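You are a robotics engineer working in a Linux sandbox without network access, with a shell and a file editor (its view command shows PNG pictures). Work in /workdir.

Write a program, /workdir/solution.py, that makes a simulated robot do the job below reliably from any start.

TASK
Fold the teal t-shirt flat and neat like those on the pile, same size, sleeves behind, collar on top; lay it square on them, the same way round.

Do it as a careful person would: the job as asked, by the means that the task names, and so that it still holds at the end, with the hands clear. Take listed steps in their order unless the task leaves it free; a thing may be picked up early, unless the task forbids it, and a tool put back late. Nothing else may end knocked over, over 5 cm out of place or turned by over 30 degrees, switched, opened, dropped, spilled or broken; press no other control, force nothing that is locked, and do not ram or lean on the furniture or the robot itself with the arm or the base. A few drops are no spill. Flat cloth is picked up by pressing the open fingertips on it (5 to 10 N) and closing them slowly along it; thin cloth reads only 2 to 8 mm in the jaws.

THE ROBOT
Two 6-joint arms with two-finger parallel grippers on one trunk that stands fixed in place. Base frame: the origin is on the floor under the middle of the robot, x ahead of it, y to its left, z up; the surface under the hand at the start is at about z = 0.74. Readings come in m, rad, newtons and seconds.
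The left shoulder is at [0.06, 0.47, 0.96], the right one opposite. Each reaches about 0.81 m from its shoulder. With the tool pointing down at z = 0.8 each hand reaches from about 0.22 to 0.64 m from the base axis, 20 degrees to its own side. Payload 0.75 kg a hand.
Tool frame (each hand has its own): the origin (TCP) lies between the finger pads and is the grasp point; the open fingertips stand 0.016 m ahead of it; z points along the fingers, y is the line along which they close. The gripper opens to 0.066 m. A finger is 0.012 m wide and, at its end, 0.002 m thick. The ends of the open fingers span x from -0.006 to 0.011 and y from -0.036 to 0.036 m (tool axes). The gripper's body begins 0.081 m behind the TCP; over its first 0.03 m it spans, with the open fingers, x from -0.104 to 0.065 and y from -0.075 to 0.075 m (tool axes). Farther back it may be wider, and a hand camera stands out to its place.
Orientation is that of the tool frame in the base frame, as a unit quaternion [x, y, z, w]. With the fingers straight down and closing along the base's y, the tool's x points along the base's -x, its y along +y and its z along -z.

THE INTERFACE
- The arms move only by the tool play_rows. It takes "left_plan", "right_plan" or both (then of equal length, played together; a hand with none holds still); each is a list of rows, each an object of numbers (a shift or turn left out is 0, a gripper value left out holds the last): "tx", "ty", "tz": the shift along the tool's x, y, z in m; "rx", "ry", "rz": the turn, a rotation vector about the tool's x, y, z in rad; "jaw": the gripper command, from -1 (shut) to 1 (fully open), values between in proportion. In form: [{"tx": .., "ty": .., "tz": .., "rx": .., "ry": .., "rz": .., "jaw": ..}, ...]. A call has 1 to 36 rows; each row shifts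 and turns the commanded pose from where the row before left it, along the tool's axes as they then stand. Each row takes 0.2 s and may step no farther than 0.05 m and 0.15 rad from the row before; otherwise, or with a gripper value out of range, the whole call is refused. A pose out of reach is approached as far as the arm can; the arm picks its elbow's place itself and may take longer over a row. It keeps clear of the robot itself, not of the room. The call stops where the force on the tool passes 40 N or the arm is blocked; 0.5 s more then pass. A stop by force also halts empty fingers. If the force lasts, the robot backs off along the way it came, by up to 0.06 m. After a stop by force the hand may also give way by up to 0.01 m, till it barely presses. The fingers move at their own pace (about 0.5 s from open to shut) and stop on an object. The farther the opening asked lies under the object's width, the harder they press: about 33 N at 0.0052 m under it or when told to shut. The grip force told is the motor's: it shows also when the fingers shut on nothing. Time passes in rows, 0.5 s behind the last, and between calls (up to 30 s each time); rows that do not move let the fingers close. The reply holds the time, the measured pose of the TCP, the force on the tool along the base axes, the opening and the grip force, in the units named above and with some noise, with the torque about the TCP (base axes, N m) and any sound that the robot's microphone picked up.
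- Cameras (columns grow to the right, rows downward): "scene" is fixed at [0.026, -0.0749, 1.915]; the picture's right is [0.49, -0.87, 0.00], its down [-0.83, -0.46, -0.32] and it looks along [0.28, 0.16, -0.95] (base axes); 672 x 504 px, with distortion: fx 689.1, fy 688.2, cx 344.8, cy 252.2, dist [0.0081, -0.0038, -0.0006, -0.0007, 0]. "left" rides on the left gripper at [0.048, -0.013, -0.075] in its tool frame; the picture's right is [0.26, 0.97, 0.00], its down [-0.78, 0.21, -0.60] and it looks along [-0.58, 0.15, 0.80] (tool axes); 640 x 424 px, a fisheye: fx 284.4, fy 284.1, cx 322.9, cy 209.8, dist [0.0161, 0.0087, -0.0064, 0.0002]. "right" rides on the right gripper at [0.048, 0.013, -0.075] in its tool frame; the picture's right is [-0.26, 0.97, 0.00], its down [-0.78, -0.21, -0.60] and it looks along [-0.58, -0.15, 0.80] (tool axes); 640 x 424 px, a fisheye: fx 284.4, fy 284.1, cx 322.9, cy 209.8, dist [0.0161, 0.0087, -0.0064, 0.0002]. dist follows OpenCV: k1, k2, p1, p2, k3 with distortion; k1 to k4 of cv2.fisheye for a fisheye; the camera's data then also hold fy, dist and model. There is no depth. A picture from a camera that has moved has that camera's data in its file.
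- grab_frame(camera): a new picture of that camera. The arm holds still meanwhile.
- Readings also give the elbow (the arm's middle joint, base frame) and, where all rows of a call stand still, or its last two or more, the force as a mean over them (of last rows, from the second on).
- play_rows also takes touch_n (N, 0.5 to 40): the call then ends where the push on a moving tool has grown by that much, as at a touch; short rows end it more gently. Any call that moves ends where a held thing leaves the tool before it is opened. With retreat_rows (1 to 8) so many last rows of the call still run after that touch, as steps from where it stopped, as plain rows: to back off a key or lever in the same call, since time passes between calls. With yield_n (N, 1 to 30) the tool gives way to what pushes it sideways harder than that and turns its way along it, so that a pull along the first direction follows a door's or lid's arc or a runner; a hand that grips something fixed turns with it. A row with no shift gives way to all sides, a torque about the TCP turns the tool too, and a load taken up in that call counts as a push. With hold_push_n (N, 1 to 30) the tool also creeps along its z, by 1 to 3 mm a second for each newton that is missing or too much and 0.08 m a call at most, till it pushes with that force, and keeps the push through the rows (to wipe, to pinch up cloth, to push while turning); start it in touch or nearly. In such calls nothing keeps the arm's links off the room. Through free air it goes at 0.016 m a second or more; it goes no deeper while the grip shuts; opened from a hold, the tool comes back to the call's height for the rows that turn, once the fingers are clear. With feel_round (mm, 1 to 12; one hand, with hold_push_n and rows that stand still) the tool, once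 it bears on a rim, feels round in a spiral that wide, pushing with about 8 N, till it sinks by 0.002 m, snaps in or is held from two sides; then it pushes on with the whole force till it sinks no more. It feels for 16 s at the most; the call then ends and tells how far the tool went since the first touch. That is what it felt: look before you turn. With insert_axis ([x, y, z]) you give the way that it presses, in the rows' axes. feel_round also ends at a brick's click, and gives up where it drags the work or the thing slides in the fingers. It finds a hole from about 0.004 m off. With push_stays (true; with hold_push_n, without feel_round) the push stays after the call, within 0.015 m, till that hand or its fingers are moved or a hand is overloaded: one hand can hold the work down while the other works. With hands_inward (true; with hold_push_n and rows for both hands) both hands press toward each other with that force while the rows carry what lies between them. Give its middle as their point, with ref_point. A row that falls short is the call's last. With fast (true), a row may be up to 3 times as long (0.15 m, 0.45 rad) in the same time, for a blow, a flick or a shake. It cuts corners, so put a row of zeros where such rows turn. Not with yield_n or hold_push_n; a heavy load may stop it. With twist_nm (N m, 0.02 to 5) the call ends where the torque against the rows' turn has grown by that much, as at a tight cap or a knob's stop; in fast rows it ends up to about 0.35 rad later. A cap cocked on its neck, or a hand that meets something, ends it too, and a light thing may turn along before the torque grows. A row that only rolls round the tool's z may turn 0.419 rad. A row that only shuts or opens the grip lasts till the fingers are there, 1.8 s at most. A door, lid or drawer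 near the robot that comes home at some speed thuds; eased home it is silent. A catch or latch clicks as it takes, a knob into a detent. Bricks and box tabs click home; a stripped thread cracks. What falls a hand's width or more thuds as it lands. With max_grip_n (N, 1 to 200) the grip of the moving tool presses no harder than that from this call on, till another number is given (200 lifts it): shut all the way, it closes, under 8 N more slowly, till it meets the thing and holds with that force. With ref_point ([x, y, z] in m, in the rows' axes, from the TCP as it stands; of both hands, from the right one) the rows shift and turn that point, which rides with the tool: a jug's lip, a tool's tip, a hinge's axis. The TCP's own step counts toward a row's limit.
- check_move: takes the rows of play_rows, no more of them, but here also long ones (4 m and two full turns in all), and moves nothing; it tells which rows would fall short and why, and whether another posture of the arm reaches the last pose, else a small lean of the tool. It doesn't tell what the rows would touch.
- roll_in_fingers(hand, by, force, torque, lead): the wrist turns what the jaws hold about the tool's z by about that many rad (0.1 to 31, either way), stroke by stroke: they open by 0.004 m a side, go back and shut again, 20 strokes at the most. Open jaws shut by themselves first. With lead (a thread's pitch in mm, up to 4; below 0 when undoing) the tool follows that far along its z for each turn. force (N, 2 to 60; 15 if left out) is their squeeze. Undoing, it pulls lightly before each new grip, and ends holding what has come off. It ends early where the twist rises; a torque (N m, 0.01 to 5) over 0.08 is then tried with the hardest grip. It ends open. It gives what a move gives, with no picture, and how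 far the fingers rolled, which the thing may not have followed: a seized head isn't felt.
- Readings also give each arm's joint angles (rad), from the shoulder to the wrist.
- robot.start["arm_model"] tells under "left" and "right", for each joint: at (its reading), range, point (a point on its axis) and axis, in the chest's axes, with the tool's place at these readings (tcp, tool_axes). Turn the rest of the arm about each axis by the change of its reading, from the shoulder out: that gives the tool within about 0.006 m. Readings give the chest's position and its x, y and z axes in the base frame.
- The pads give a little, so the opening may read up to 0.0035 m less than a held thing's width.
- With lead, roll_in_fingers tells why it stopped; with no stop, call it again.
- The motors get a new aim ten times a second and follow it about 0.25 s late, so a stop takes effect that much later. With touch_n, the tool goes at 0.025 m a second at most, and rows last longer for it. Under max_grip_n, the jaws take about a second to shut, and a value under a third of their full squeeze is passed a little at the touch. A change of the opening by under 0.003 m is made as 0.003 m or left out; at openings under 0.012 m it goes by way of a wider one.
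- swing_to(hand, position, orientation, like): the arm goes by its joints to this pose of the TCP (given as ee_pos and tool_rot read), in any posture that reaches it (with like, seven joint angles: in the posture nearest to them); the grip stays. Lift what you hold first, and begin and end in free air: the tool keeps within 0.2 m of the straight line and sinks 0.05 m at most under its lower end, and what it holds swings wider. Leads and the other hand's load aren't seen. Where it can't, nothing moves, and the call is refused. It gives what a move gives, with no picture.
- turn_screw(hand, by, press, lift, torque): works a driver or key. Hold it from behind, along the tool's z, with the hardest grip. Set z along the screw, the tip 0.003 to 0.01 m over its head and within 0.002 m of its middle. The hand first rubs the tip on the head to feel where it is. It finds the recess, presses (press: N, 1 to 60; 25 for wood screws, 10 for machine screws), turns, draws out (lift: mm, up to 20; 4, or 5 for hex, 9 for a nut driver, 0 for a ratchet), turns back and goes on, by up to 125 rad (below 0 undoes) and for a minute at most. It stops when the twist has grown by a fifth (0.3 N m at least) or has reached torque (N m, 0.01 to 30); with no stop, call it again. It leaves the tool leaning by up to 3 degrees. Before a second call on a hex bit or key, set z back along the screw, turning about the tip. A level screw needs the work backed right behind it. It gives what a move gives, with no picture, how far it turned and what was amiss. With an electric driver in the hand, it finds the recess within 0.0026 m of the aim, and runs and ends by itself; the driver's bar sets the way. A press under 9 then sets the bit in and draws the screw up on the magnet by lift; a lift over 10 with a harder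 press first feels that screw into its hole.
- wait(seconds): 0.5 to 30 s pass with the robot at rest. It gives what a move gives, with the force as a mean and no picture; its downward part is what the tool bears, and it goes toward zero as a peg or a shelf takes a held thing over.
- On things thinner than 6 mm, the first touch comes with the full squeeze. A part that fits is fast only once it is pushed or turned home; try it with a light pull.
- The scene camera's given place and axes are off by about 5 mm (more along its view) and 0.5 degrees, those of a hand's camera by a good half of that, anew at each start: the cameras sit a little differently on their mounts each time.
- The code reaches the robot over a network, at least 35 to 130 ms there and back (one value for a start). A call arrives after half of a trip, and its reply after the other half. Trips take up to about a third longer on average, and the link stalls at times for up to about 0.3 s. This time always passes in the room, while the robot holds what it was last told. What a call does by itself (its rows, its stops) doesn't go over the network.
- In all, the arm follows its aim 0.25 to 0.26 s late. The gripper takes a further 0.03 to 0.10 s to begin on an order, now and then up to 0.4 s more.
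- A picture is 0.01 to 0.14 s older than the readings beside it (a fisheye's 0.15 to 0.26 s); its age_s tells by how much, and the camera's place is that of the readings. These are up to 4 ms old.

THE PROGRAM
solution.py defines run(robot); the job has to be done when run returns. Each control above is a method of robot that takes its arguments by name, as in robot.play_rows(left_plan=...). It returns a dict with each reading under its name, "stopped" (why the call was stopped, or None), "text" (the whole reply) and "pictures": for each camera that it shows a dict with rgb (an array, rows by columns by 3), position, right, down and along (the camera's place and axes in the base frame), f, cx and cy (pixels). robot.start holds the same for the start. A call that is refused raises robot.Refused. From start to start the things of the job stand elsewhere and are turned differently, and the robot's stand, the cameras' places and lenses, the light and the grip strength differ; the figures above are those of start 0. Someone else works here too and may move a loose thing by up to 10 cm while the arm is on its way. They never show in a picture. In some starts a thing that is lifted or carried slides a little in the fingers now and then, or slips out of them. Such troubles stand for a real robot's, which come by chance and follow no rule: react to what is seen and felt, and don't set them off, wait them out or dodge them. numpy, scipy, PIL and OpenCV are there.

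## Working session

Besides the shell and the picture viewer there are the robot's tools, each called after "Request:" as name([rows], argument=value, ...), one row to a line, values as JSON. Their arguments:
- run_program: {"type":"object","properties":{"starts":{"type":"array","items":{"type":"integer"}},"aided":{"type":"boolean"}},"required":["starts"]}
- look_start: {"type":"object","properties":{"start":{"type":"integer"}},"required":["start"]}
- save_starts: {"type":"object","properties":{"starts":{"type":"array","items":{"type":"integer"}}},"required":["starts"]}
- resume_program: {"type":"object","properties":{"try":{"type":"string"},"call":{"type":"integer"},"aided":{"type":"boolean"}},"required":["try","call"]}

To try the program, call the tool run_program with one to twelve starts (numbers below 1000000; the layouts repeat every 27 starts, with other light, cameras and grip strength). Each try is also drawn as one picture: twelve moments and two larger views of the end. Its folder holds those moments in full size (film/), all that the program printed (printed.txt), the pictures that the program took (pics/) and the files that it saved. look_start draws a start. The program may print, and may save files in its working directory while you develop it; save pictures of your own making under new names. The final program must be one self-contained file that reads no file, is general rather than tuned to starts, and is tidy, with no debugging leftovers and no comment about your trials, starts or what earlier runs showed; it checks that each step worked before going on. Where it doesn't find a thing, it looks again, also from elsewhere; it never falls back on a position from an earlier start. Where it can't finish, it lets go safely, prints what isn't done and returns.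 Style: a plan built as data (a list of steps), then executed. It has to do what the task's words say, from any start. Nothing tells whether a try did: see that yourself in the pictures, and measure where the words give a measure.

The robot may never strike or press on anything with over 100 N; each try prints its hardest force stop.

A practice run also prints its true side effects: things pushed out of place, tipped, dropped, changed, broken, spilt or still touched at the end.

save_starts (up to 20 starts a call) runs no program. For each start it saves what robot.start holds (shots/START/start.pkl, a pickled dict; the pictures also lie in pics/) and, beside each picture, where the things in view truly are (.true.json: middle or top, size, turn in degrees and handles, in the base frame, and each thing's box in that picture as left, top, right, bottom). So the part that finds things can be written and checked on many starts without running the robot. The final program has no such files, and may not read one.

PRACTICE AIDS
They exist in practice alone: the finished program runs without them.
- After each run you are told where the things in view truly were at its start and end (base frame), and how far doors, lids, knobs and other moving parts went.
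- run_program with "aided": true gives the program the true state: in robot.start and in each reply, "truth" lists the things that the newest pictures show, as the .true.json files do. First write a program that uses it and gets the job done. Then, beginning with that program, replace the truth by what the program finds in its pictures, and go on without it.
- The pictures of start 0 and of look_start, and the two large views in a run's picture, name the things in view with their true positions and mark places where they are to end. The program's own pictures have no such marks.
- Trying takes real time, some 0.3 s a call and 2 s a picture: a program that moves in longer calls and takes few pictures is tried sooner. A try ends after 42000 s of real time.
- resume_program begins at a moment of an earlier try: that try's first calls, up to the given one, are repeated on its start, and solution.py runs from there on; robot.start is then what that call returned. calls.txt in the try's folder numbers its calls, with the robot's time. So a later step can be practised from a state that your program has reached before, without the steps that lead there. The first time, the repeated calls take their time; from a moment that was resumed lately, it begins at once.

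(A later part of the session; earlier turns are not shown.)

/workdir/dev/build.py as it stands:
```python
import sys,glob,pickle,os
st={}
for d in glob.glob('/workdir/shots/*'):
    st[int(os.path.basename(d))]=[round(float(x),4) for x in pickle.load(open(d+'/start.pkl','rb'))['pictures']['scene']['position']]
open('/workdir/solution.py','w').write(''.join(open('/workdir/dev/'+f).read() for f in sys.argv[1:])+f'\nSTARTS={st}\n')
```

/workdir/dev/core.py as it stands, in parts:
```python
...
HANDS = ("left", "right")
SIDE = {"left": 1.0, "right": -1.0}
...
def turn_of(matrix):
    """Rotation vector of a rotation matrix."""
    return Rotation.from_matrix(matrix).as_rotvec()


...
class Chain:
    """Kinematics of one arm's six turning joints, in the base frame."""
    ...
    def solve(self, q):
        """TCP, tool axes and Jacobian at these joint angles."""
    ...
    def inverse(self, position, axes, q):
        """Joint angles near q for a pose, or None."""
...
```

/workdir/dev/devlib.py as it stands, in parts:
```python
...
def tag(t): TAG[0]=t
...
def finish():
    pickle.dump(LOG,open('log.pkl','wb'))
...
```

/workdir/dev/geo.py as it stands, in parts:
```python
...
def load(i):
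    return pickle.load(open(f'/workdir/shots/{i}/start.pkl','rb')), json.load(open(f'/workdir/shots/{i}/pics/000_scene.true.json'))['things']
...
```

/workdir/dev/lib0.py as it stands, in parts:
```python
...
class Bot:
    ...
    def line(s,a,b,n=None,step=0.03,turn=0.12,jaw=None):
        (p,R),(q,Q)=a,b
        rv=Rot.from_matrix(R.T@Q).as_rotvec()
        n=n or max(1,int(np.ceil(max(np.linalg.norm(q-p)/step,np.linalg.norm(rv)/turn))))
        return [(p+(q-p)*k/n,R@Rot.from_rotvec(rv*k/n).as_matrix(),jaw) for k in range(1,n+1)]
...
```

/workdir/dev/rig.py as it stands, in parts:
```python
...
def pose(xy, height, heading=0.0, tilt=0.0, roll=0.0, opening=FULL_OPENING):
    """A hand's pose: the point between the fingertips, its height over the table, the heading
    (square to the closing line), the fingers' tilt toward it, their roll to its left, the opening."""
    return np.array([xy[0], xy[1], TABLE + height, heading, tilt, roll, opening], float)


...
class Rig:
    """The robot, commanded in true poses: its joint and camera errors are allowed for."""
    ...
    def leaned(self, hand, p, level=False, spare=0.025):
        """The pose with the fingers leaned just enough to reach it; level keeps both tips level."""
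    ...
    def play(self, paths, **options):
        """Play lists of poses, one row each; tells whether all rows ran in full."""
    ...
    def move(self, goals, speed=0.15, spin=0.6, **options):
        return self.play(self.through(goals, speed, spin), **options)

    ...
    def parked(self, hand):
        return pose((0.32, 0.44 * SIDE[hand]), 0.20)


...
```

```bash
cd /workdir; ls runs; ls runs/008_start21 | head -80; cat dev/geo.py dev/mont.py; cat shots/21/pics/000_scene.true.json
```

```text
003_start1
004_start1
006_start21
007_start1
007_start17
007_start21
007_start5
008_start102
008_start156
008_start21
008_start48
calls.txt
film
film.png
log.pkl
pics
printed.txt
solution.py
v001_survey_scene.pkl
v002_survey_left.pkl
v003_survey_left.pkl
v004_survey_left.pkl
v005_survey_left.pkl
v006_survey_right.pkl
v007_survey_right.pkl
v008_survey_right.pkl
v009_survey_right.pkl
v010_start_scene.pkl
v011_down_left.pkl
v012_down_right.pkl
v013_close_left.pkl
v014_close_right.pkl
v015_arc1_scene.pkl
v016_arc2_left.pkl
v017_arc2_right.pkl
v018_flap_scene.pkl
v019_down_right.pkl
v020_down_left.pkl
v021_close_right.pkl
v022_close_left.pkl
v023_arc1_scene.pkl
v024_arc2_right.pkl
v025_arc2_left.pkl
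v026_flap_scene.pkl
import numpy as np, cv2, pickle, json
def project(cam, P):
    P=np.asarray(P,float); d=P-np.asarray(cam['position'])
    x=d@np.asarray(cam['right']); y=d@np.asarray(cam['down']); z=d@np.asarray(cam['along'])
    k=cam['dist']
    if cam['model']=='fisheye':
        r=np.hypot(x,y)+1e-12; th=np.arctan2(r,z); t2=th*th
        s=th*(1+t2*(k[0]+t2*(k[1]+t2*(k[2]+t2*k[3]))))/r
        a,b=x*s,y*s
    else:
        z=np.maximum(z,1e-3); x=x/z;y=y/z;r2=x*x+y*y
        g=1+r2*(k[0]+r2*(k[1]+r2*k[4]))
        a=x*g+2*k[2]*x*y+k[3]*(r2+2*x*x); b=y*g+k[2]*(r2+2*y*y)+2*k[3]*x*y
    return np.stack([cam['f']*a+cam['cx'],cam['fy']*b+cam['cy']],-1)
def ortho(cam, c, yaw, z, half=(0.25,0.25), res=0.0005):
    # up = +u, left = +v
    us=np.arange(half[0],-half[0],-res); vs=np.arange(half[1],-half[1],-res)
    U,V=np.meshgrid(us,vs,indexing='ij')
    P=np.stack([c[0]+U*np.cos(yaw)-V*np.sin(yaw), c[1]+U*np.sin(yaw)+V*np.cos(yaw), np.full_like(U,z)],-1)
    m=project(cam,P).astype(np.float32)
    return cv2.remap(cam['rgb'],m[...,0],m[...,1],cv2.INTER_CUBIC)
def grid(im,half,res,step=0.05):
    im=im.copy()
    for k in range(-20,21):
        r=int(round((half[0]-k*step)/res)); c=int(round((half[1]-k*step)/res))
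        o=im.copy()
        cv2.line(o,(0,r),(im.shape[1],r),(255,0,0),1); cv2.line(o,(c,0),(c,im.shape[0]),(255,0,0),1)
        im=cv2.addWeighted(im,0.6,o,0.4,0)
        cv2.putText(im,'%.2f'%(k*step),(0,r-2),0,0.4,(0,0,0),1); cv2.putText(im,'%.2f'%(k*step),(c+2,12),0,0.4,(0,0,0),1)
    return im
def load(i):
    return pickle.load(open(f'/workdir/shots/{i}/start.pkl','rb')), json.load(open(f'/workdir/shots/{i}/pics/000_scene.true.json'))['things']
from scipy.spatial.transform import Rotation as Rot
from scipy.optimize import least_squares
np.set_printoptions(precision=4, suppress=True, linewidth=200)
def rays(cam,px):
    px=np.asarray(px,float); a=(px[...,0]-cam['cx'])/cam['f']; b=(px[...,1]-cam['cy'])/cam['fy']; k=cam['dist']
    if cam['model']=='fisheye':
        rd=np.hypot(a,b)+1e-12; th=rd.copy()
        for _ in range(6):
            t2=th*th; th=rd/(1+t2*(k[0]+t2*(k[1]+t2*(k[2]+t2*k[3]))))
        d=np.stack([a/rd*np.sin(th),b/rd*np.sin(th),np.cos(th)],-1)
    else:
        x,y=a.copy(),b.copy()
        for _ in range(6):
            r2=x*x+y*y; g=1+r2*(k[0]+r2*(k[1]+r2*k[4]))
            x,y=(a-2*k[2]*x*y-k[3]*(r2+2*x*x))/g,(b-k[2]*(r2+2*y*y)-2*k[3]*x*y)/g
        d=np.stack([x,y,np.ones_like(x)],-1); d/=np.linalg.norm(d,axis=-1,keepdims=True)
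    return d@np.array([cam['right'],cam['down'],cam['along']])
HALF=[(0,0.135),(0.207,0.1355),(0.192,0.174),(0.263,0.217),(0.323,0.113),(0.348,0.057),(0.357,0.046),(0.347,0.027),(0.3435,0.0)]
OUT=np.array(HALF+[(u,-v) for u,v in HALF[-2::-1]])
def sdist(poly,P):
    A=poly;B=np.roll(poly,-1,0);D=B-A
    t=np.clip(((P[:,None]-A)*D).sum(-1)/(D*D).sum(-1),0,1)
    E=P[:,None]-(A+t[...,None]*D); d=np.linalg.norm(E,axis=-1); i=d.argmin(1); n=np.arange(len(P))
    e=E[n,i]; s=np.sign(D[i,0]*e[:,1]-D[i,1]*e[:,0])
    return d[n,i]*s
def teal(rgb):
    f=cv2.GaussianBlur(rgb.astype(np.float32),(0,0),0.8); r,g,b=f[...,0],f[...,1],f[...,2]
    return (np.minimum(g,b)-r)/(np.maximum(g,b)+20)
def edges(cam):
    t=teal(cam['rgb']); m=(t>0.12).astype(np.uint8); m=cv2.morphologyEx(m,cv2.MORPH_OPEN,np.ones((3,3)))
    f=cam['rgb'].astype(np.float32).mean(-1)
    lev=np.median(f[m>0])
    dark=((f<0.9*lev)&(cv2.dilate(m,np.ones((3,3)))==0)).astype(np.uint8)
    bright=((f>1.15*lev)&(m==0)).astype(np.uint8)
    ok=(cv2.dilate(bright,np.ones((7,7)))>0)&(cv2.dilate(cv2.erode(dark,np.ones((3,3))),np.ones((9,9)))==0)
    ok[:3]=ok[-3:]=False; ok[:,:3]=ok[:,-3:]=False
    cs,_=cv2.findContours(m,cv2.RETR_EXTERNAL,cv2.CHAIN_APPROX_NONE)
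    P=np.vstack([c[:,0] for c in cs if len(c)>40]); return P[ok[P[:,1],P[:,0]]].astype(float)
def shirtpose(t):
    o=np.array(t['own_corners']); h=(o[0]+o[1])/2; d=np.array(t['neck'])-h
    return h[:2],np.arctan2(d[1],d[0])
import sys,glob,cv2,numpy as np,os
def mont(files,out,cols=3,w=660):
    ims=[]
    for f in files:
        im=cv2.imread(f); im=cv2.resize(im,(w,int(im.shape[0]*w/im.shape[1])),interpolation=cv2.INTER_AREA)
        cv2.putText(im,os.path.basename(f)[:-4],(5,20),0,0.6,(0,0,255),2); ims.append(im)
    h=max(i.shape[0] for i in ims); ims=[np.pad(i,((0,h-i.shape[0]),(0,0),(0,0))) for i in ims]
    while len(ims)%cols: ims.append(ims[0]*0)
    cv2.imwrite(out,np.vstack([np.hstack(ims[i:i+cols]) for i in range(0,len(ims),cols)]))
if __name__=='__main__':
    mont(sys.argv[2:],'/workdir/pics/m.png',int(sys.argv[1]))
{"time_s": 0.0, "things": [{"name": "teal t-shirt", "centre": [0.453, 0.015, 0.742], "corners": [[0.55, -0.19, 0.743], [0.53, 0.228, 0.743], [0.264, 0.141, 0.745], [0.277, -0.128, 0.742]], "top_z": 0.749, "own_corners": [[0.277, -0.128, 0.742], [0.264, 0.141, 0.745], [0.53, 0.228, 0.743], [0.55, -0.19, 0.743]], "lies_open": 1.0, "neck": [0.613, 0.023, 0.742], "box": [163, 61, 443, 333]}, {"name": "folded teal t-shirt", "centre": [0.457, -0.418, 0.77], "size": [0.163, 0.178, 0.02], "yaw": -117.0, "tilt": 0, "foot_top_z": [0.76, 0.78], "box": [556, 89, 692, 229]}, {"name": "folded teal t-shirt", "centre": [0.45, -0.426, 0.75], "size": [0.163, 0.178, 0.02], "yaw": -119.0, "tilt": 0, "foot_top_z": [0.738, 0.762], "box": [554, 156, 692, 240]}]}
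```

View /workdir/runs/008_start21/film.png

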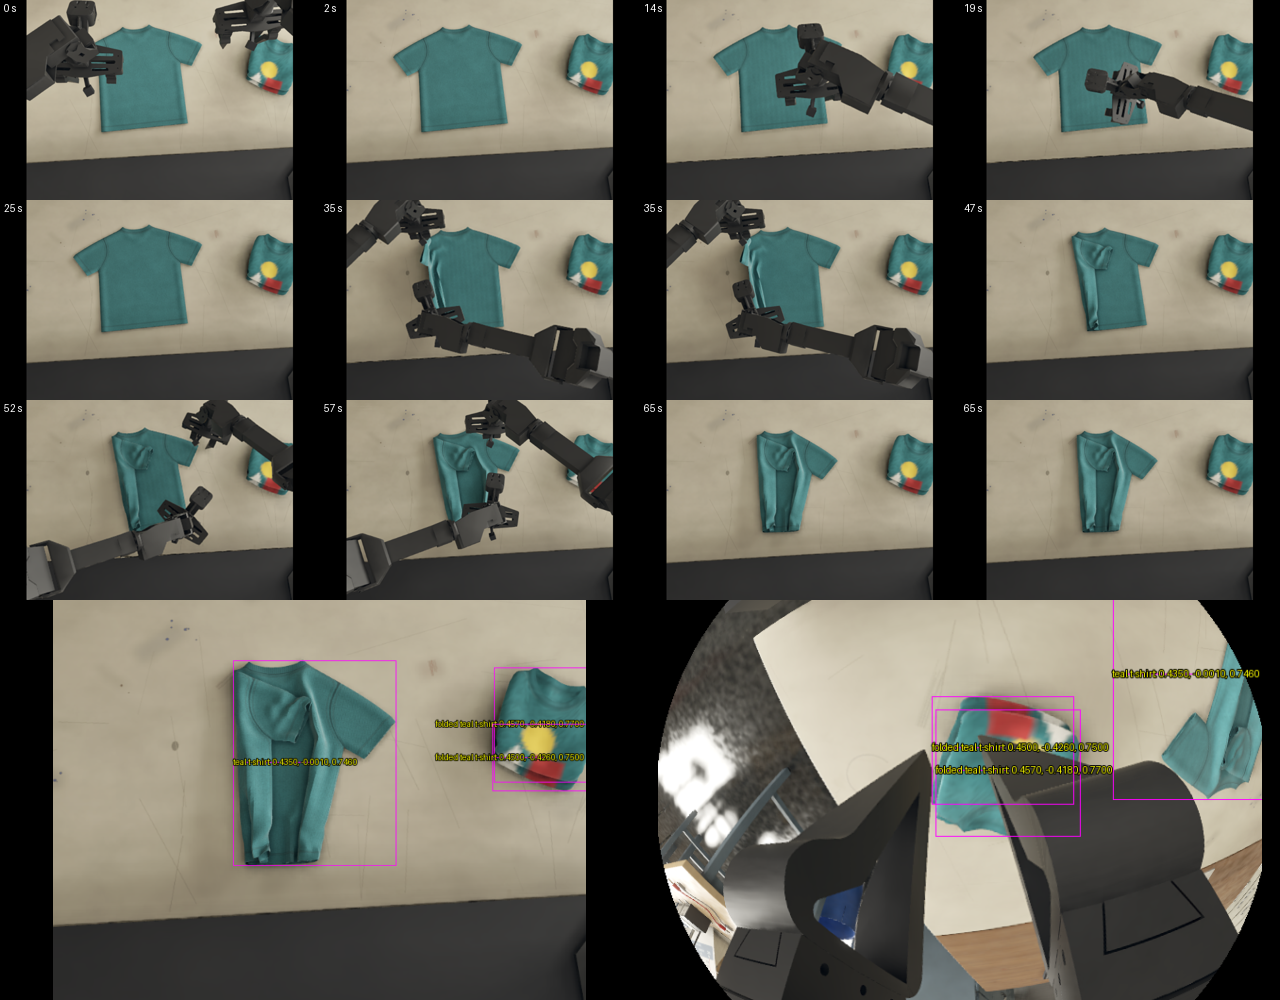

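```bash
cd /workdir/dev; cat > e5.py <<'EOF'

def run(robot):
    import io,contextlib
    rig=Rig(robot); rng=np.random.default_rng(1)
    with contextlib.redirect_stdout(io.StringIO()):
        rig.move({h:rig.parked(h) for h in HANDS},0.2)
        cur={h:rig.parked(h) for h in HANDS}
        for i in range(90):
            s=rng.choice([0.05,0.15,0.5,1.0]); goals={}
            for h in HANDS:
                g=SIDE[h]
                t=pose((rng.uniform(0.28,0.6),g*rng.uniform(0.12,0.45)),rng.uniform(0.1,0.2),rng.uniform(-1.2,0.6)*g,rng.uniform(0,0.3),0)
                cur[h]=cur[h]+(t-cur[h])*s; goals[h]=rig.leaned(h,cur[h])
            tag('m%.2f'%s); rig.move(goals,rng.choice([0.05,0.2]) if s<0.5 else 0.2,0.6)
            if i%6==0:
                tag('still'); rig.play({h:[rig.at[h]]*5 for h in HANDS})
    finish(); print(rig.reading['text'][:1500])
EOF
python3 build.py core.py rig.py devlib.py e5.py
```

```text
(no output)
```

Request:
run_program(starts=[21,48,16,1])

```text
start 21: the program ran to its end; ended at 147 s after 106 calls; force stops 0; side effects: none; picture: runs/009_start21/film.png
truly, at the start (base frame, m): teal t-shirt middle [0.453, 0.015, 0.742], its own corners (two of the hem, then the upper outer ends) [[0.277, -0.128, 0.742], [0.264, 0.141, 0.745], [0.53, 0.228, 0.743], [0.55, -0.19, 0.743]], the middle of its top edge [0.613, 0.023, 0.742], 100% lying open; folded teal t-shirt middle [0.457, -0.418, 0.77], turned -117.0 degrees; folded teal t-shirt middle [0.45, -0.426, 0.75], turned -119.0 degrees
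truly, at the end (base frame, m): teal t-shirt middle [0.453, 0.015, 0.742], its own corners (two of the hem, then the upper outer ends) [[0.277, -0.128, 0.742], [0.264, 0.141, 0.745], [0.53, 0.228, 0.743], [0.55, -0.19, 0.743]], the middle of its top edge [0.613, 0.023, 0.742], 100% lying open; folded teal t-shirt middle [0.457, -0.418, 0.77], turned -117.0 degrees; folded teal t-shirt middle [0.45, -0.426, 0.75], turned -119.0 degrees
clock: 147.3
left_ee_pos: [0.4093, 0.2414, 0.9135]
left_tool_rot: [-0.012, 0.998, -0.004, 0.068]
left_contact_force: [-3.6, 3.5, -0.2]
left_ft_torque: [0.02, -0.01, -0.08]
left_gripper_width: 0.066
left_grip_force: 0.2
left_joint angles: [0.614, 0.22, 0.0, 1.794, -0.086, 1.016, 0.679]
left_elbow: [0.1609, 0.3991, 1.2401]
right_ee_pos: [0.5394, -0.2721, 0.9461]
right_tool_rot: [-0.142, 0.987, 0.012, 0.08]
right_contact_force: [-6.8, -2.3, -0.1]
right_ft_torque: [-0.01, -0.13, 0.02]
right_gripper_width: 0.066
right_grip_force: 0.0
right_joint angles: [0.398, 0.482, 0.0, 1.274, -0.017, 1.227, 0.115]
right_elbow: [0.2371, -0.3961, 1.198]
left joints allow a turn about the tool's z of: [3.665, -2.269]
right joints allow a turn about the tool's z of: [2.793, -3.142]
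chest position: [-0.0001, 0.0003, 0.9602]
chest axes: [[1.0, 0.0, 0.0], [0.0, 1.0, 0.0], [0.0, 0.0, 1.0]]

start 48: the program ran to its end; ended at 158 s after 106 calls; force stops 0; side effects: none; picture: runs/009_start48/film.png
truly, at the start (base frame, m): teal t-shirt middle [0.453, 0.015, 0.742], its own corners (two of the hem, then the upper outer ends) [[0.277, -0.128, 0.742], [0.264, 0.141, 0.745], [0.53, 0.228, 0.743], [0.55, -0.19, 0.743]], the middle of its top edge [0.613, 0.023, 0.742], 100% lying open; folded teal t-shirt middle [0.457, -0.418, 0.77], turned -117.0 degrees; folded teal t-shirt middle [0.45, -0.426, 0.75], turned -119.0 degrees
truly, at the end (base frame, m): teal t-shirt middle [0.453, 0.015, 0.742], its own corners (two of the hem, then the upper outer ends) [[0.277, -0.128, 0.742], [0.264, 0.141, 0.745], [0.53, 0.228, 0.743], [0.55, -0.19, 0.743]], the middle of its top edge [0.613, 0.023, 0.742], 100% lying open; folded teal t-shirt middle [0.457, -0.418, 0.77], turned -117.0 degrees; folded teal t-shirt middle [0.45, -0.426, 0.75], turned -119.0 degrees
clock: 157.7
left_ee_pos: [0.408, 0.2405, 0.9117]
left_tool_rot: [-0.015, 0.998, -0.002, 0.067]
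left_contact_force: [-3.9, 2.9, -0.5]
left_ft_torque: [-0.05, -0.11, -0.01]
left_gripper_width: 0.0659
left_grip_force: 0.0
left_joint angles: [0.62, 0.222, 0.0, 1.796, -0.089, 1.014, 0.691]
left_elbow: [0.1609, 0.398, 1.24]
right_ee_pos: [0.5381, -0.273, 0.9456]
right_tool_rot: [-0.142, 0.987, 0.016, 0.078]
right_contact_force: [-6.9, -2.9, -1.5]
right_ft_torque: [0.02, -0.12, 0.01]
right_gripper_width: 0.0659
right_grip_force: 0.0
right_joint angles: [0.394, 0.478, 0.0, 1.283, -0.01, 1.223, 0.112]
right_elbow: [0.2359, -0.3972, 1.199]
left joints allow a turn about the tool's z of: [3.665, -2.269]
right joints allow a turn about the tool's z of: [2.967, -3.142]
chest position: [0.0001, 0.0, 0.9602]
chest axes: [[1.0, 0.0, 0.0], [0.0, 1.0, 0.0], [0.0, 0.0, 1.0]]

start 16: the program ran to its end; ended at 151 s after 106 calls; force stops 0; side effects: none; picture: runs/009_start16/film.png
truly, at the start (base frame, m): teal t-shirt middle [0.444, 0.004, 0.742], its own corners (two of the hem, then the upper outer ends) [[0.252, -0.118, 0.742], [0.272, 0.151, 0.745], [0.546, 0.206, 0.743], [0.516, -0.211, 0.743]], the middle of its top edge [0.604, -0.008, 0.742], 100% lying open; folded teal t-shirt middle [0.426, -0.334, 0.77], turned -64.0 degrees; folded teal t-shirt middle [0.427, -0.338, 0.75], turned -66.0 degrees
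truly, at the end (base frame, m): teal t-shirt middle [0.444, 0.004, 0.742], its own corners (two of the hem, then the upper outer ends) [[0.252, -0.118, 0.742], [0.272, 0.151, 0.745], [0.546, 0.206, 0.743], [0.516, -0.211, 0.743]], the middle of its top edge [0.604, -0.008, 0.742], 100% lying open; folded teal t-shirt middle [0.426, -0.334, 0.77], turned -64.0 degrees; folded teal t-shirt middle [0.427, -0.338, 0.75], turned -66.0 degrees
clock: 150.8
left_ee_pos: [0.41, 0.2409, 0.9131]
left_tool_rot: [-0.011, 0.998, 0.0, 0.068]
left_contact_force: [-4.1, 3.6, -0.5]
left_ft_torque: [-0.15, -0.07, 0.01]
left_gripper_width: 0.066
left_grip_force: 0.0
left_joint angles: [0.618, 0.225, 0.0, 1.787, -0.093, 1.023, 0.684]
left_elbow: [0.1621, 0.3981, 1.2391]
right_ee_pos: [0.5399, -0.2717, 0.946]
right_tool_rot: [-0.144, 0.986, 0.015, 0.079]
right_contact_force: [-6.8, -2.5, -2.0]
right_ft_torque: [0.02, -0.16, 0.0]
right_gripper_width: 0.066
right_grip_force: 0.1
right_joint angles: [0.396, 0.485, 0.0, 1.269, -0.01, 1.227, 0.108]
right_elbow: [0.2369, -0.396, 1.198]
left joints allow a turn about the tool's z of: [3.665, -2.269]
right joints allow a turn about the tool's z of: [2.967, -3.142]
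chest position: [0.0001, -0.0001, 0.9601]
chest axes: [[1.0, 0.0, 0.0], [0.0, 1.0, 0.0], [0.0, 0.0, 1.0]]

start 1: the program ran to its end; ended at 147 s after 106 calls; force stops 0; side effects: none; picture: runs/009_start1/film.png
truly, at the start (base frame, m): teal t-shirt middle [0.375, 0.033, 0.742], its own corners (two of the hem, then the upper outer ends) [[0.194, -0.104, 0.742], [0.191, 0.165, 0.745], [0.46, 0.243, 0.743], [0.465, -0.175, 0.743]], the middle of its top edge [0.535, 0.035, 0.742], 100% lying open; folded teal t-shirt middle [0.444, -0.388, 0.77], turned -122.0 degrees; folded teal t-shirt middle [0.436, -0.393, 0.75], turned -124.0 degrees
truly, at the end (base frame, m): teal t-shirt middle [0.375, 0.033, 0.742], its own corners (two of the hem, then the upper outer ends) [[0.194, -0.104, 0.742], [0.191, 0.165, 0.745], [0.46, 0.243, 0.743], [0.465, -0.175, 0.743]], the middle of its top edge [0.535, 0.035, 0.742], 100% lying open; folded teal t-shirt middle [0.444, -0.388, 0.77], turned -122.0 degrees; folded teal t-shirt middle [0.436, -0.393, 0.75], turned -124.0 degrees
clock: 147.3
left_ee_pos: [0.41, 0.2404, 0.9117]
left_tool_rot: [-0.013, 0.998, -0.003, 0.069]
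left_contact_force: [-3.6, 1.9, -0.6]
left_ft_torque: [-0.09, -0.14, -0.03]
left_gripper_width: 0.0659
left_grip_force: 0.0
left_joint angles: [0.616, 0.225, 0.0, 1.792, -0.089, 1.011, 0.684]
left_elbow: [0.1621, 0.398, 1.2389]
right_ee_pos: [0.5385, -0.2716, 0.9464]
right_tool_rot: [-0.141, 0.987, 0.014, 0.077]
right_contact_force: [-6.9, -3.6, -2.5]
right_ft_torque: [0.01, -0.16, 0.02]
right_gripper_width: 0.0659
right_grip_force: 0.1
right_joint angles: [0.398, 0.482, 0.0, 1.272, -0.014, 1.23, 0.115]
right_elbow: [0.2369, -0.396, 1.198]
left joints allow a turn about the tool's z of: [3.665, -2.269]
right joints allow a turn about the tool's z of: [2.967, -3.142]
chest position: [-0.0002, 0.0001, 0.9601]
chest axes: [[1.0, 0.0, 0.0], [0.0, 1.0, 0.0], [0.0, 0.0, 1.0]]
```

```bash
cd /workdir/dev; cat > fric2.py <<'EOF'
import pickle,numpy as np,cv2,sys
exec(open('core.py').read())
np.set_printoptions(precision=2,suppress=True,linewidth=200)
img=np.full((1000,1500,3),255,np.uint8)
for k,st in enumerate((21,48,16,1)):
    L=pickle.load(open(f'../runs/009_start{st}/log.pkl','rb'))
    for hi,h in enumerate(HANDS):
        q=np.array([np.array(l['r'][h+'_joint angles'])[Chain.USED] for l in L]); a=np.array([l['aim'][h] for l in L])
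        e=np.degrees(a-q)[1:]; da=np.degrees(np.diff(a,axis=0))
        still=np.array([l['tag']=='still' for l in L])[1:]
        out=[]
        for j in range(6):
            p=da[:,j]>2; n=da[:,j]<-2
            out.append('%+.2f(%.2f)/%+.2f(%.2f)'%(e[p,j].mean(),e[p,j].std(),e[n,j].mean(),e[n,j].std()))
            if k<2:
                ox,oy=j*250+125,(k*2+hi)*250+125
                cv2.line(img,(ox-120,oy),(ox+120,oy),(200,200,200)); cv2.line(img,(ox,oy-120),(ox,oy+120),(200,200,200))
                for s in(-1,1): cv2.line(img,(ox-120,oy+s*70),(ox+120,oy+s*70),(230,230,230))
                for x,y in zip(da[~still,j],e[~still,j]): cv2.circle(img,(int(ox+np.arcsinh(x)*25),int(oy-y*70)),2,(0,0,0),-1)
        print(st,h[0],' '.join(out),'drift',np.abs(np.degrees(np.diff(q,axis=0))[still]).mean(0))
cv2.imwrite('../pics/m.png',img)
EOF
python3 fric2.py
```

```text
21 l +0.26(0.17)/+0.08(0.14) +0.71(0.21)/-0.53(0.28) -0.16(0.29)/-1.02(0.21) -0.59(0.35)/-0.79(0.30) +0.50(0.18)/+0.18(0.26) +0.74(0.38)/+0.24(0.27) drift [0.01 0.06 0.11 0.05 0.06 0.06]
21 r +0.07(0.19)/-0.14(0.14) +0.58(0.17)/-0.80(0.41) +0.36(0.38)/-0.73(0.26) -0.07(0.27)/-0.10(0.33) +0.34(0.26)/-0.01(0.27) +0.22(0.31)/-0.27(0.31) drift [0.02 0.05 0.15 0.04 0.06 0.07]
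48 l +0.22(0.28)/+0.02(0.30) +0.66(0.27)/-0.63(0.35) +0.07(0.40)/-0.91(0.34) -0.25(0.33)/-0.50(0.23) +0.34(0.30)/+0.01(0.34) +0.58(0.43)/-0.03(0.30) drift [0.   0.05 0.12 0.05 0.03 0.05]
48 r +0.14(0.24)/-0.00(0.20) +0.45(0.31)/-0.87(0.39) +0.29(0.39)/-0.75(0.47) -0.55(0.32)/-0.69(0.40) +0.28(0.38)/+0.09(0.28) +0.57(0.36)/+0.09(0.44) drift [0.01 0.08 0.14 0.05 0.11 0.03]
16 l +0.18(0.14)/-0.04(0.13) +0.57(0.19)/-0.75(0.24) +0.15(0.33)/-0.81(0.25) -0.27(0.31)/-0.60(0.25) +0.27(0.21)/+0.01(0.32) +0.60(0.35)/+0.03(0.28) drift [0.04 0.06 0.11 0.05 0.05 0.08]
16 r +0.11(0.21)/-0.05(0.14) +0.53(0.19)/-0.81(0.36) +0.25(0.27)/-0.65(0.30) -0.37(0.29)/-0.42(0.34) +0.36(0.28)/+0.00(0.30) +0.48(0.31)/-0.05(0.31) drift [0.01 0.05 0.11 0.05 0.05 0.05]
1 l +0.12(0.20)/-0.04(0.12) +0.63(0.19)/-0.69(0.33) -0.02(0.36)/-0.91(0.36) -0.48(0.35)/-0.67(0.19) +0.44(0.24)/-0.00(0.26) +0.57(0.32)/+0.13(0.25) drift [0.02 0.07 0.15 0.06 0.04 0.06]
1 r +0.04(0.21)/-0.10(0.16) +0.52(0.27)/-0.83(0.46) +0.43(0.43)/-0.66(0.38) -0.27(0.23)/-0.36(0.29) +0.24(0.32)/-0.28(0.35) +0.28(0.28)/-0.13(0.31) drift [0.   0.07 0.12 0.04 0.06 0.03]
```

View /workdir/pics/m.png

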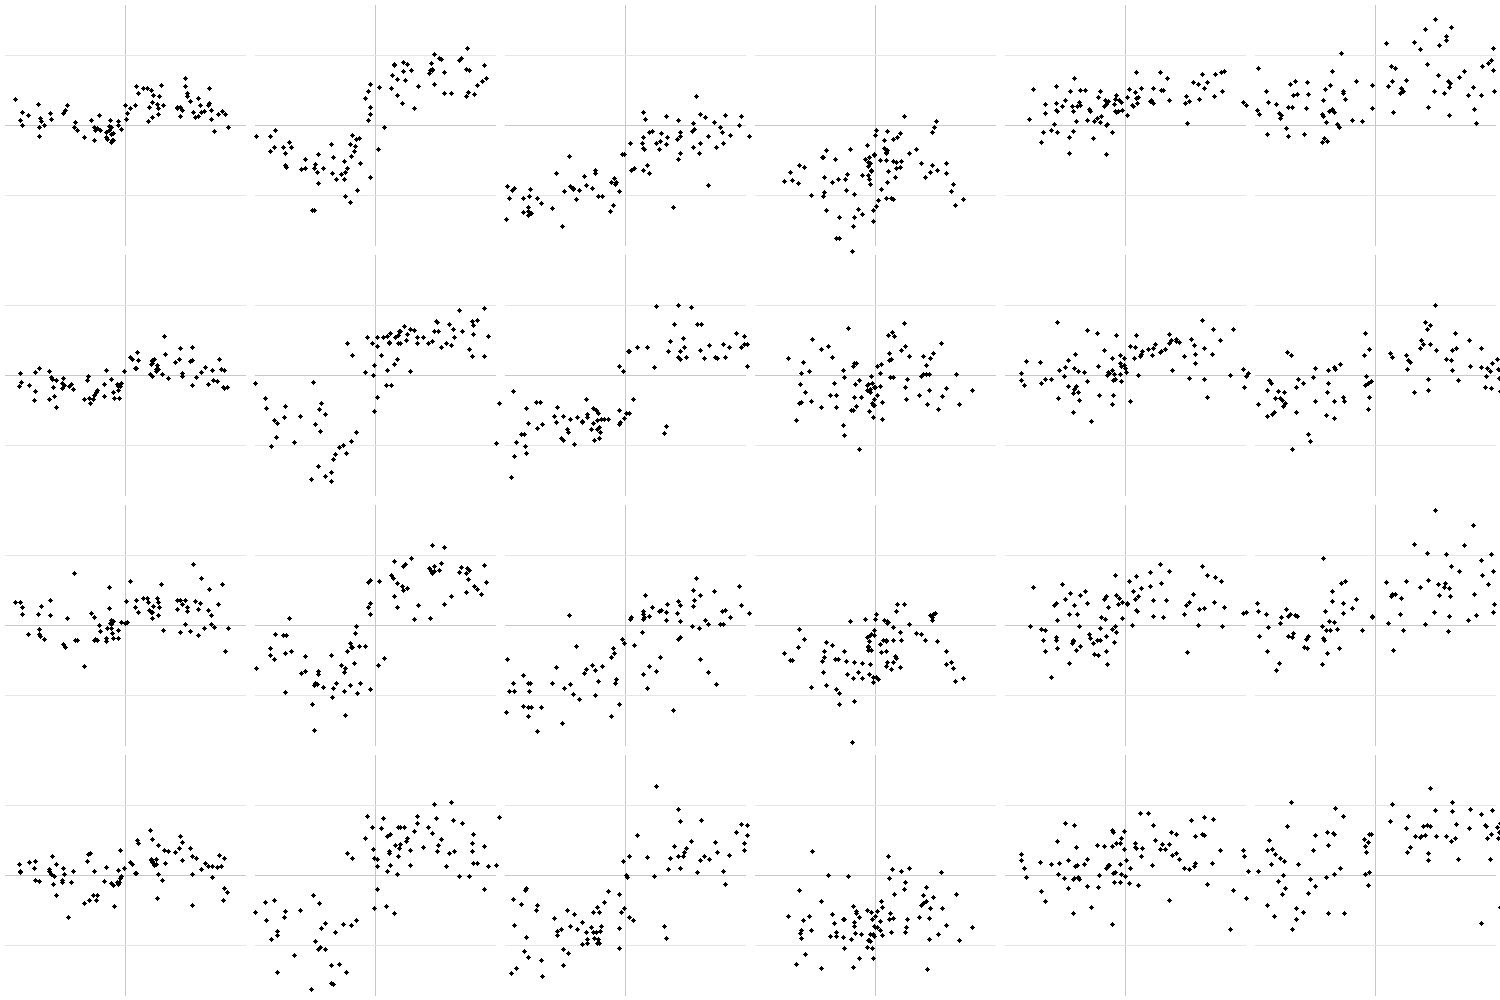

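```bash
cd /workdir/dev; cat > fric2.py <<'EOF'
import pickle,numpy as np,cv2,sys
exec(open('core.py').read())
np.set_printoptions(precision=2,suppress=True,linewidth=200)
img=np.full((1000,1500,3),255,np.uint8)
for k,st in enumerate((21,48,16,1)):
    L=pickle.load(open(f'../runs/009_start{st}/log.pkl','rb')); S=pickle.load(open(f'../shots/{st}/start.pkl','rb'))
    for hi,h in enumerate(HANDS):
        ch=Chain(S['arm_model'][h],np.array(S['chest position']))
        qr=np.array([np.array(l['r'][h+'_joint angles'])[Chain.USED] for l in L]); a=np.array([l['aim'][h] for l in L])
        q=np.array([ch.inverse(np.array(l['r'][h+'_ee_pos']),Rotation.from_quat(l['r'][h+'_tool_rot']).as_matrix(),x) for l,x in zip(L,qr)])
        print('   ik-read mean',np.degrees(q-qr).mean(0),'sd',np.degrees(q-qr).std(0),'at-read',np.degrees(ch.at-np.array(S[h+'_joint angles'])[Chain.USED]),'tcp',(ch.tcp-S[h+'_ee_pos'])*1000)
        e=np.degrees(a-q)[1:]; da=np.degrees(np.diff(a,axis=0))
        still=np.array([l['tag']=='still' for l in L])[1:]
        out=[]
        for j in range(6):
            p=da[:,j]>2; n=da[:,j]<-2
            out.append('%+.2f(%.2f)/%+.2f(%.2f)'%(e[p,j].mean(),e[p,j].std(),e[n,j].mean(),e[n,j].std()))
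            if k<2:
                ox,oy=j*250+125,(k*2+hi)*250+125
                cv2.line(img,(ox-120,oy),(ox+120,oy),(200,200,200)); cv2.line(img,(ox,oy-120),(ox,oy+120),(200,200,200))
                for s in(-1,1): cv2.line(img,(ox-120,oy+s*70),(ox+120,oy+s*70),(230,230,230))
                for x,y in zip(da[~still,j],e[~still,j]): cv2.circle(img,(int(ox+np.arcsinh(x)*25),int(oy-y*70)),2,(0,0,0),-1)
        print(st,h[0],' '.join(out),'drift',np.abs(np.degrees(np.diff(q,axis=0))[still]).mean(0))
cv2.imwrite('../pics/m.png',img)
print(S['arm_model']['right'])
EOF
python3 fric2.py
```

```text
   ik-read mean [ 0.03  0.06 -0.03 -0.   -0.03  0.02] sd [0.05 0.05 0.07 0.06 0.08 0.08] at-read [ 0.04  0.02 -0.05 -0.02  0.03 -0.05] tcp [-0.1  0.4  0.2]
21 l +0.23(0.17)/+0.05(0.14) +0.66(0.20)/-0.60(0.27) -0.13(0.30)/-1.00(0.20) -0.60(0.33)/-0.79(0.30) +0.54(0.17)/+0.20(0.26) +0.71(0.39)/+0.22(0.26) drift [0.03 0.05 0.11 0.06 0.09 0.09]
   ik-read mean [-0.05  0.03  0.01  0.02 -0.04 -0.05] sd [0.05 0.05 0.07 0.07 0.08 0.08] at-read [ 0.03 -0.03 -0.06  0.05 -0.05  0.01] tcp [-0.2  0.3  0.2]
21 r +0.12(0.19)/-0.09(0.12) +0.56(0.17)/-0.84(0.42) +0.36(0.40)/-0.75(0.27) -0.09(0.25)/-0.10(0.33) +0.40(0.26)/+0.02(0.28) +0.27(0.30)/-0.22(0.34) drift [0.03 0.06 0.12 0.06 0.12 0.09]
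   ik-read mean [ 0.01 -0.01  0.04 -0.01 -0.04  0.04] sd [0.04 0.05 0.07 0.07 0.07 0.09] at-read [-0.03 -0.03  0.03 -0.03 -0.04 -0.07] tcp [-0.1  0.2  0.2]
48 l +0.21(0.28)/+0.01(0.31) +0.68(0.26)/-0.63(0.36) +0.03(0.39)/-0.96(0.35) -0.24(0.37)/-0.49(0.24) +0.39(0.32)/+0.03(0.35) +0.55(0.44)/-0.06(0.34) drift [0.02 0.07 0.13 0.07 0.08 0.07]
   ik-read mean [ 0.01 -0.    0.05 -0.01 -0.04  0.02] sd [0.05 0.05 0.07 0.07 0.08 0.08] at-read [ 0.01 -0.01  0.    0.04 -0.03  0.01] tcp [-0.   0.   0.3]
48 r +0.12(0.24)/-0.02(0.20) +0.47(0.32)/-0.87(0.38) +0.24(0.38)/-0.80(0.46) -0.55(0.30)/-0.66(0.40) +0.32(0.39)/+0.12(0.27) +0.56(0.37)/+0.05(0.44) drift [0.03 0.07 0.14 0.07 0.14 0.08]
   ik-read mean [ 0.   -0.01  0.06 -0.01 -0.03  0.01] sd [0.04 0.04 0.06 0.07 0.07 0.09] at-read [-0.07  0.03 -0.02  0.01  0.04 -0.03] tcp [ 0.1 -0.1  0.1]
16 l +0.18(0.15)/-0.05(0.13) +0.58(0.19)/-0.73(0.24) +0.09(0.34)/-0.86(0.25) -0.27(0.34)/-0.57(0.28) +0.30(0.22)/+0.05(0.31) +0.60(0.39)/+0.00(0.30) drift [0.05 0.06 0.1  0.1  0.08 0.15]
   ik-read mean [ 0.02  0.01  0.   -0.01  0.    0.03] sd [0.04 0.05 0.06 0.07 0.07 0.09] at-read [ 0.04  0.03  0.03 -0.03 -0.    0.05] tcp [0.  0.1 0.1]
16 r +0.08(0.20)/-0.06(0.12) +0.53(0.19)/-0.83(0.34) +0.26(0.28)/-0.66(0.30) -0.38(0.27)/-0.40(0.35) +0.37(0.27)/+0.00(0.29) +0.44(0.31)/-0.05(0.31) drift [0.02 0.07 0.12 0.05 0.09 0.07]
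   ik-read mean [-0.    0.05 -0.06  0.01 -0.    0.01] sd [0.04 0.05 0.06 0.07 0.08 0.08] at-read [ 0.04  0.06 -0.02  0.01  0.01  0.04] tcp [-0.2  0.   0.1]
1 l +0.13(0.19)/-0.04(0.12) +0.57(0.18)/-0.74(0.35) +0.04(0.35)/-0.85(0.34) -0.50(0.35)/-0.68(0.16) +0.44(0.24)/-0.02(0.27) +0.56(0.30)/+0.14(0.24) drift [0.04 0.08 0.14 0.1  0.11 0.12]
   ik-read mean [-0.04  0.04 -0.02 -0.01 -0.01 -0.02] sd [0.05 0.04 0.06 0.06 0.08 0.09] at-read [-0.03 -0.   -0.02 -0.04  0.04  0.01] tcp [-0.2  0.   0.2]
1 r +0.08(0.20)/-0.06(0.15) +0.48(0.25)/-0.84(0.46) +0.44(0.42)/-0.64(0.38) -0.28(0.22)/-0.35(0.29) +0.24(0.32)/-0.26(0.37) +0.31(0.29)/-0.11(0.32) drift [0.04 0.06 0.11 0.09 0.08 0.11]
{'at': [0.73443, 0.23894, 0.0, 1.53362, -0.0007, 1.38474, 0.73025], 'range': [[-3.05433, 3.05433], [-1.81514, 1.22173], [0.0, 0.0], [0.03491, 3.10669], [-3.05433, 3.05433], [-1.8326, 2.19911], [-3.05433, 3.05433]], 'point': [[0.06, -0.47, -0.048], [0.06, -0.47, 0.0], [0.06, -0.47, 0.0], [0.1556, -0.3836, 0.2774], [0.3011, -0.2523, 0.2373], [0.3738, -0.1867, 0.2173], [0.3726, -0.1878, 0.1125]], 'axis': [[0.0, 0.0, 1.0], [-0.6702, 0.7422, 0.0], [0.0, 0.0, 0.0], [-0.6702, 0.7422, 0.0], [0.7272, 0.6566, -0.2004], [-0.6703, 0.7421, -0.0006], [-0.0112, -0.0109, -0.9999]], 'slides': [False, False, False, False, False, False, False], 'tcp': [0.3716, -0.1888, 0.0176], 'tool_axes': [[-0.9999, -0.0035, 0.0104], [-0.0036, 0.9999, -0.0109], [-0.0104, -0.0109, -0.9999]]}
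```

```bash
cd /workdir/dev; cat > fric3.py <<'EOF'
import pickle,numpy as np,cv2,sys
exec(open('core.py').read())
np.set_printoptions(precision=2,suppress=True,linewidth=200)
for k,st in enumerate((21,48,16,1)):
    L=pickle.load(open(f'../runs/009_start{st}/log.pkl','rb')); S=pickle.load(open(f'../shots/{st}/start.pkl','rb'))
    for hi,h in enumerate(HANDS):
        ch=Chain(S['arm_model'][h],np.array(S['chest position']))
        q=np.array([np.array(l['r'][h+'_joint angles'])[Chain.USED] for l in L]); a=np.array([l['aim'][h] for l in L])
        p0=np.array(S[h+'_ee_pos']); R0=Rotation.from_quat(S[h+'_tool_rot']).as_matrix()
        sol=[ch.solve(x) for x in a]
        # lag state by hysteresis
        def model(x):
            out=[]; s=np.zeros(6)
            for i,(p,R,J) in enumerate(sol):
                d=np.r_[x[:3]+np.cross(x[3:6],p-p0),x[3:6]]
                if i: s=np.clip(s+(a[i]-a[i-1])/np.maximum(np.abs(x[6:12]),1e-3),-1,1)
                out.append(a[i]+np.linalg.solve(J,d)-s*x[6:12]-q[i])
            return np.array(out)[2:]
        r=least_squares(lambda x:model(x).ravel(),np.r_[np.zeros(6),[0.005]*6],x_scale=0.01)
        print(st,h[0],'dp',r.x[:3]*1000,'dr',np.degrees(r.x[3:6]),'to down',np.degrees(turn_of(np.diag([-1,1,-1.])@R0.T)),'lag',np.degrees(r.x[6:]),'res',np.degrees(model(r.x)).std(0))
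EOF
python3 fric3.py; python3 - <<'EOF'
import pickle,glob,numpy as np
for i in range(8):
    S=pickle.load(open(f'/workdir/shots/{i}/start.pkl','rb')); print(S['left_ee_pos'],S['left_tool_rot'],S['right_ee_pos'],S['right_tool_rot'])
EOF
```

```text
21 l dp [-1.21  0.7   1.13] dr [-0.58  0.15 -0.04] to down [-0.8  -0.46  0.23] lag [0.14 0.62 0.32 0.19 0.17 0.24] res [0.14 0.25 0.27 0.29 0.22 0.27]
21 r dp [-0.03  0.38  0.26] dr [ 0.2  -0.18  0.  ] to down [ 0.57 -0.8  -0.23] lag [0.13 0.59 0.52 0.07 0.16 0.23] res [0.15 0.35 0.29 0.28 0.23 0.28]
48 l dp [-0.44  0.49 -0.02] dr [-0.34  0.07  0.05] to down [-0.57 -0.57  0.11] lag [0.12 0.66 0.39 0.18 0.23 0.25] res [0.25 0.29 0.38 0.28 0.32 0.34]
48 r dp [0.08 0.48 1.61] dr [ 0.6   0.02 -0.  ] to down [ 0.8  -0.46 -0.23] lag [0.11 0.6  0.5  0.12 0.13 0.24] res [0.21 0.41 0.39 0.26 0.28 0.35]
16 l dp [-0.55  0.06 -0.52] dr [-0.33  0.12 -0.05] to down [-0.57 -0.57  0.  ] lag [0.16 0.65 0.41 0.18 0.17 0.25] res [0.13 0.22 0.27 0.3  0.24 0.29]
16 r dp [-0.2   0.58  0.74] dr [ 0.38 -0.06  0.04] to down [ 0.57 -0.57 -0.23] lag [0.1  0.6  0.44 0.07 0.16 0.25] res [0.15 0.35 0.25 0.27 0.25 0.28]
1 l dp [-1.76 -0.01 -0.08] dr [-0.38  0.26 -0.14] to down [-0.57 -0.57  0.11] lag [0.13 0.64 0.33 0.15 0.17 0.21] res [0.14 0.25 0.34 0.31 0.26 0.26]
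1 r dp [0.03 0.9  0.99] dr [ 0.33 -0.05 -0.04] to down [ 0.57 -0.57 -0.23] lag [0.1  0.58 0.54 0.07 0.23 0.18] res [0.18 0.41 0.35 0.25 0.28 0.27]
[0.3986, 0.2748, 1.0512] [0.001, 1.0, 0.004, -0.007] [0.3507, -0.0302, 0.9951] [-0.003, 1.0, -0.007, -0.005]
[0.3276, 0.1304, 0.994] [0.001, 1.0, 0.005, -0.005] [0.3716, -0.1887, 0.9775] [-0.002, 1.0, -0.005, -0.005]
[0.3115, 0.1659, 1.0584] [0.002, 1.0, 0.005, -0.005] [0.3948, -0.1308, 0.9685] [-0.002, 1.0, -0.004, -0.007]
[0.3746, 0.248, 0.976] [0.002, 1.0, 0.004, -0.005] [0.2851, -0.0429, 1.045] [-0.002, 1.0, -0.008, -0.003]
[0.3586, 0.2137, 1.0439] [0.001, 1.0, 0.005, -0.006] [0.2854, -0.0409, 1.017] [-0.003, 1.0, -0.008, -0.004]
[0.3586, 0.2133, 1.0516] [0.001, 1.0, 0.003, -0.006] [0.2774, -0.0747, 1.0398] [-0.003, 1.0, -0.006, -0.005]
[0.4101, 0.2802, 0.9751] [0.001, 1.0, 0.003, -0.007] [0.3243, -0.1375, 1.025] [-0.002, 1.0, -0.005, -0.005]
[0.2848, 0.0458, 1.0413] [0.003, 1.0, 0.008, -0.003] [0.4513, -0.3435, 1.0226] [0.0, 1.0, -0.003, -0.006]
```

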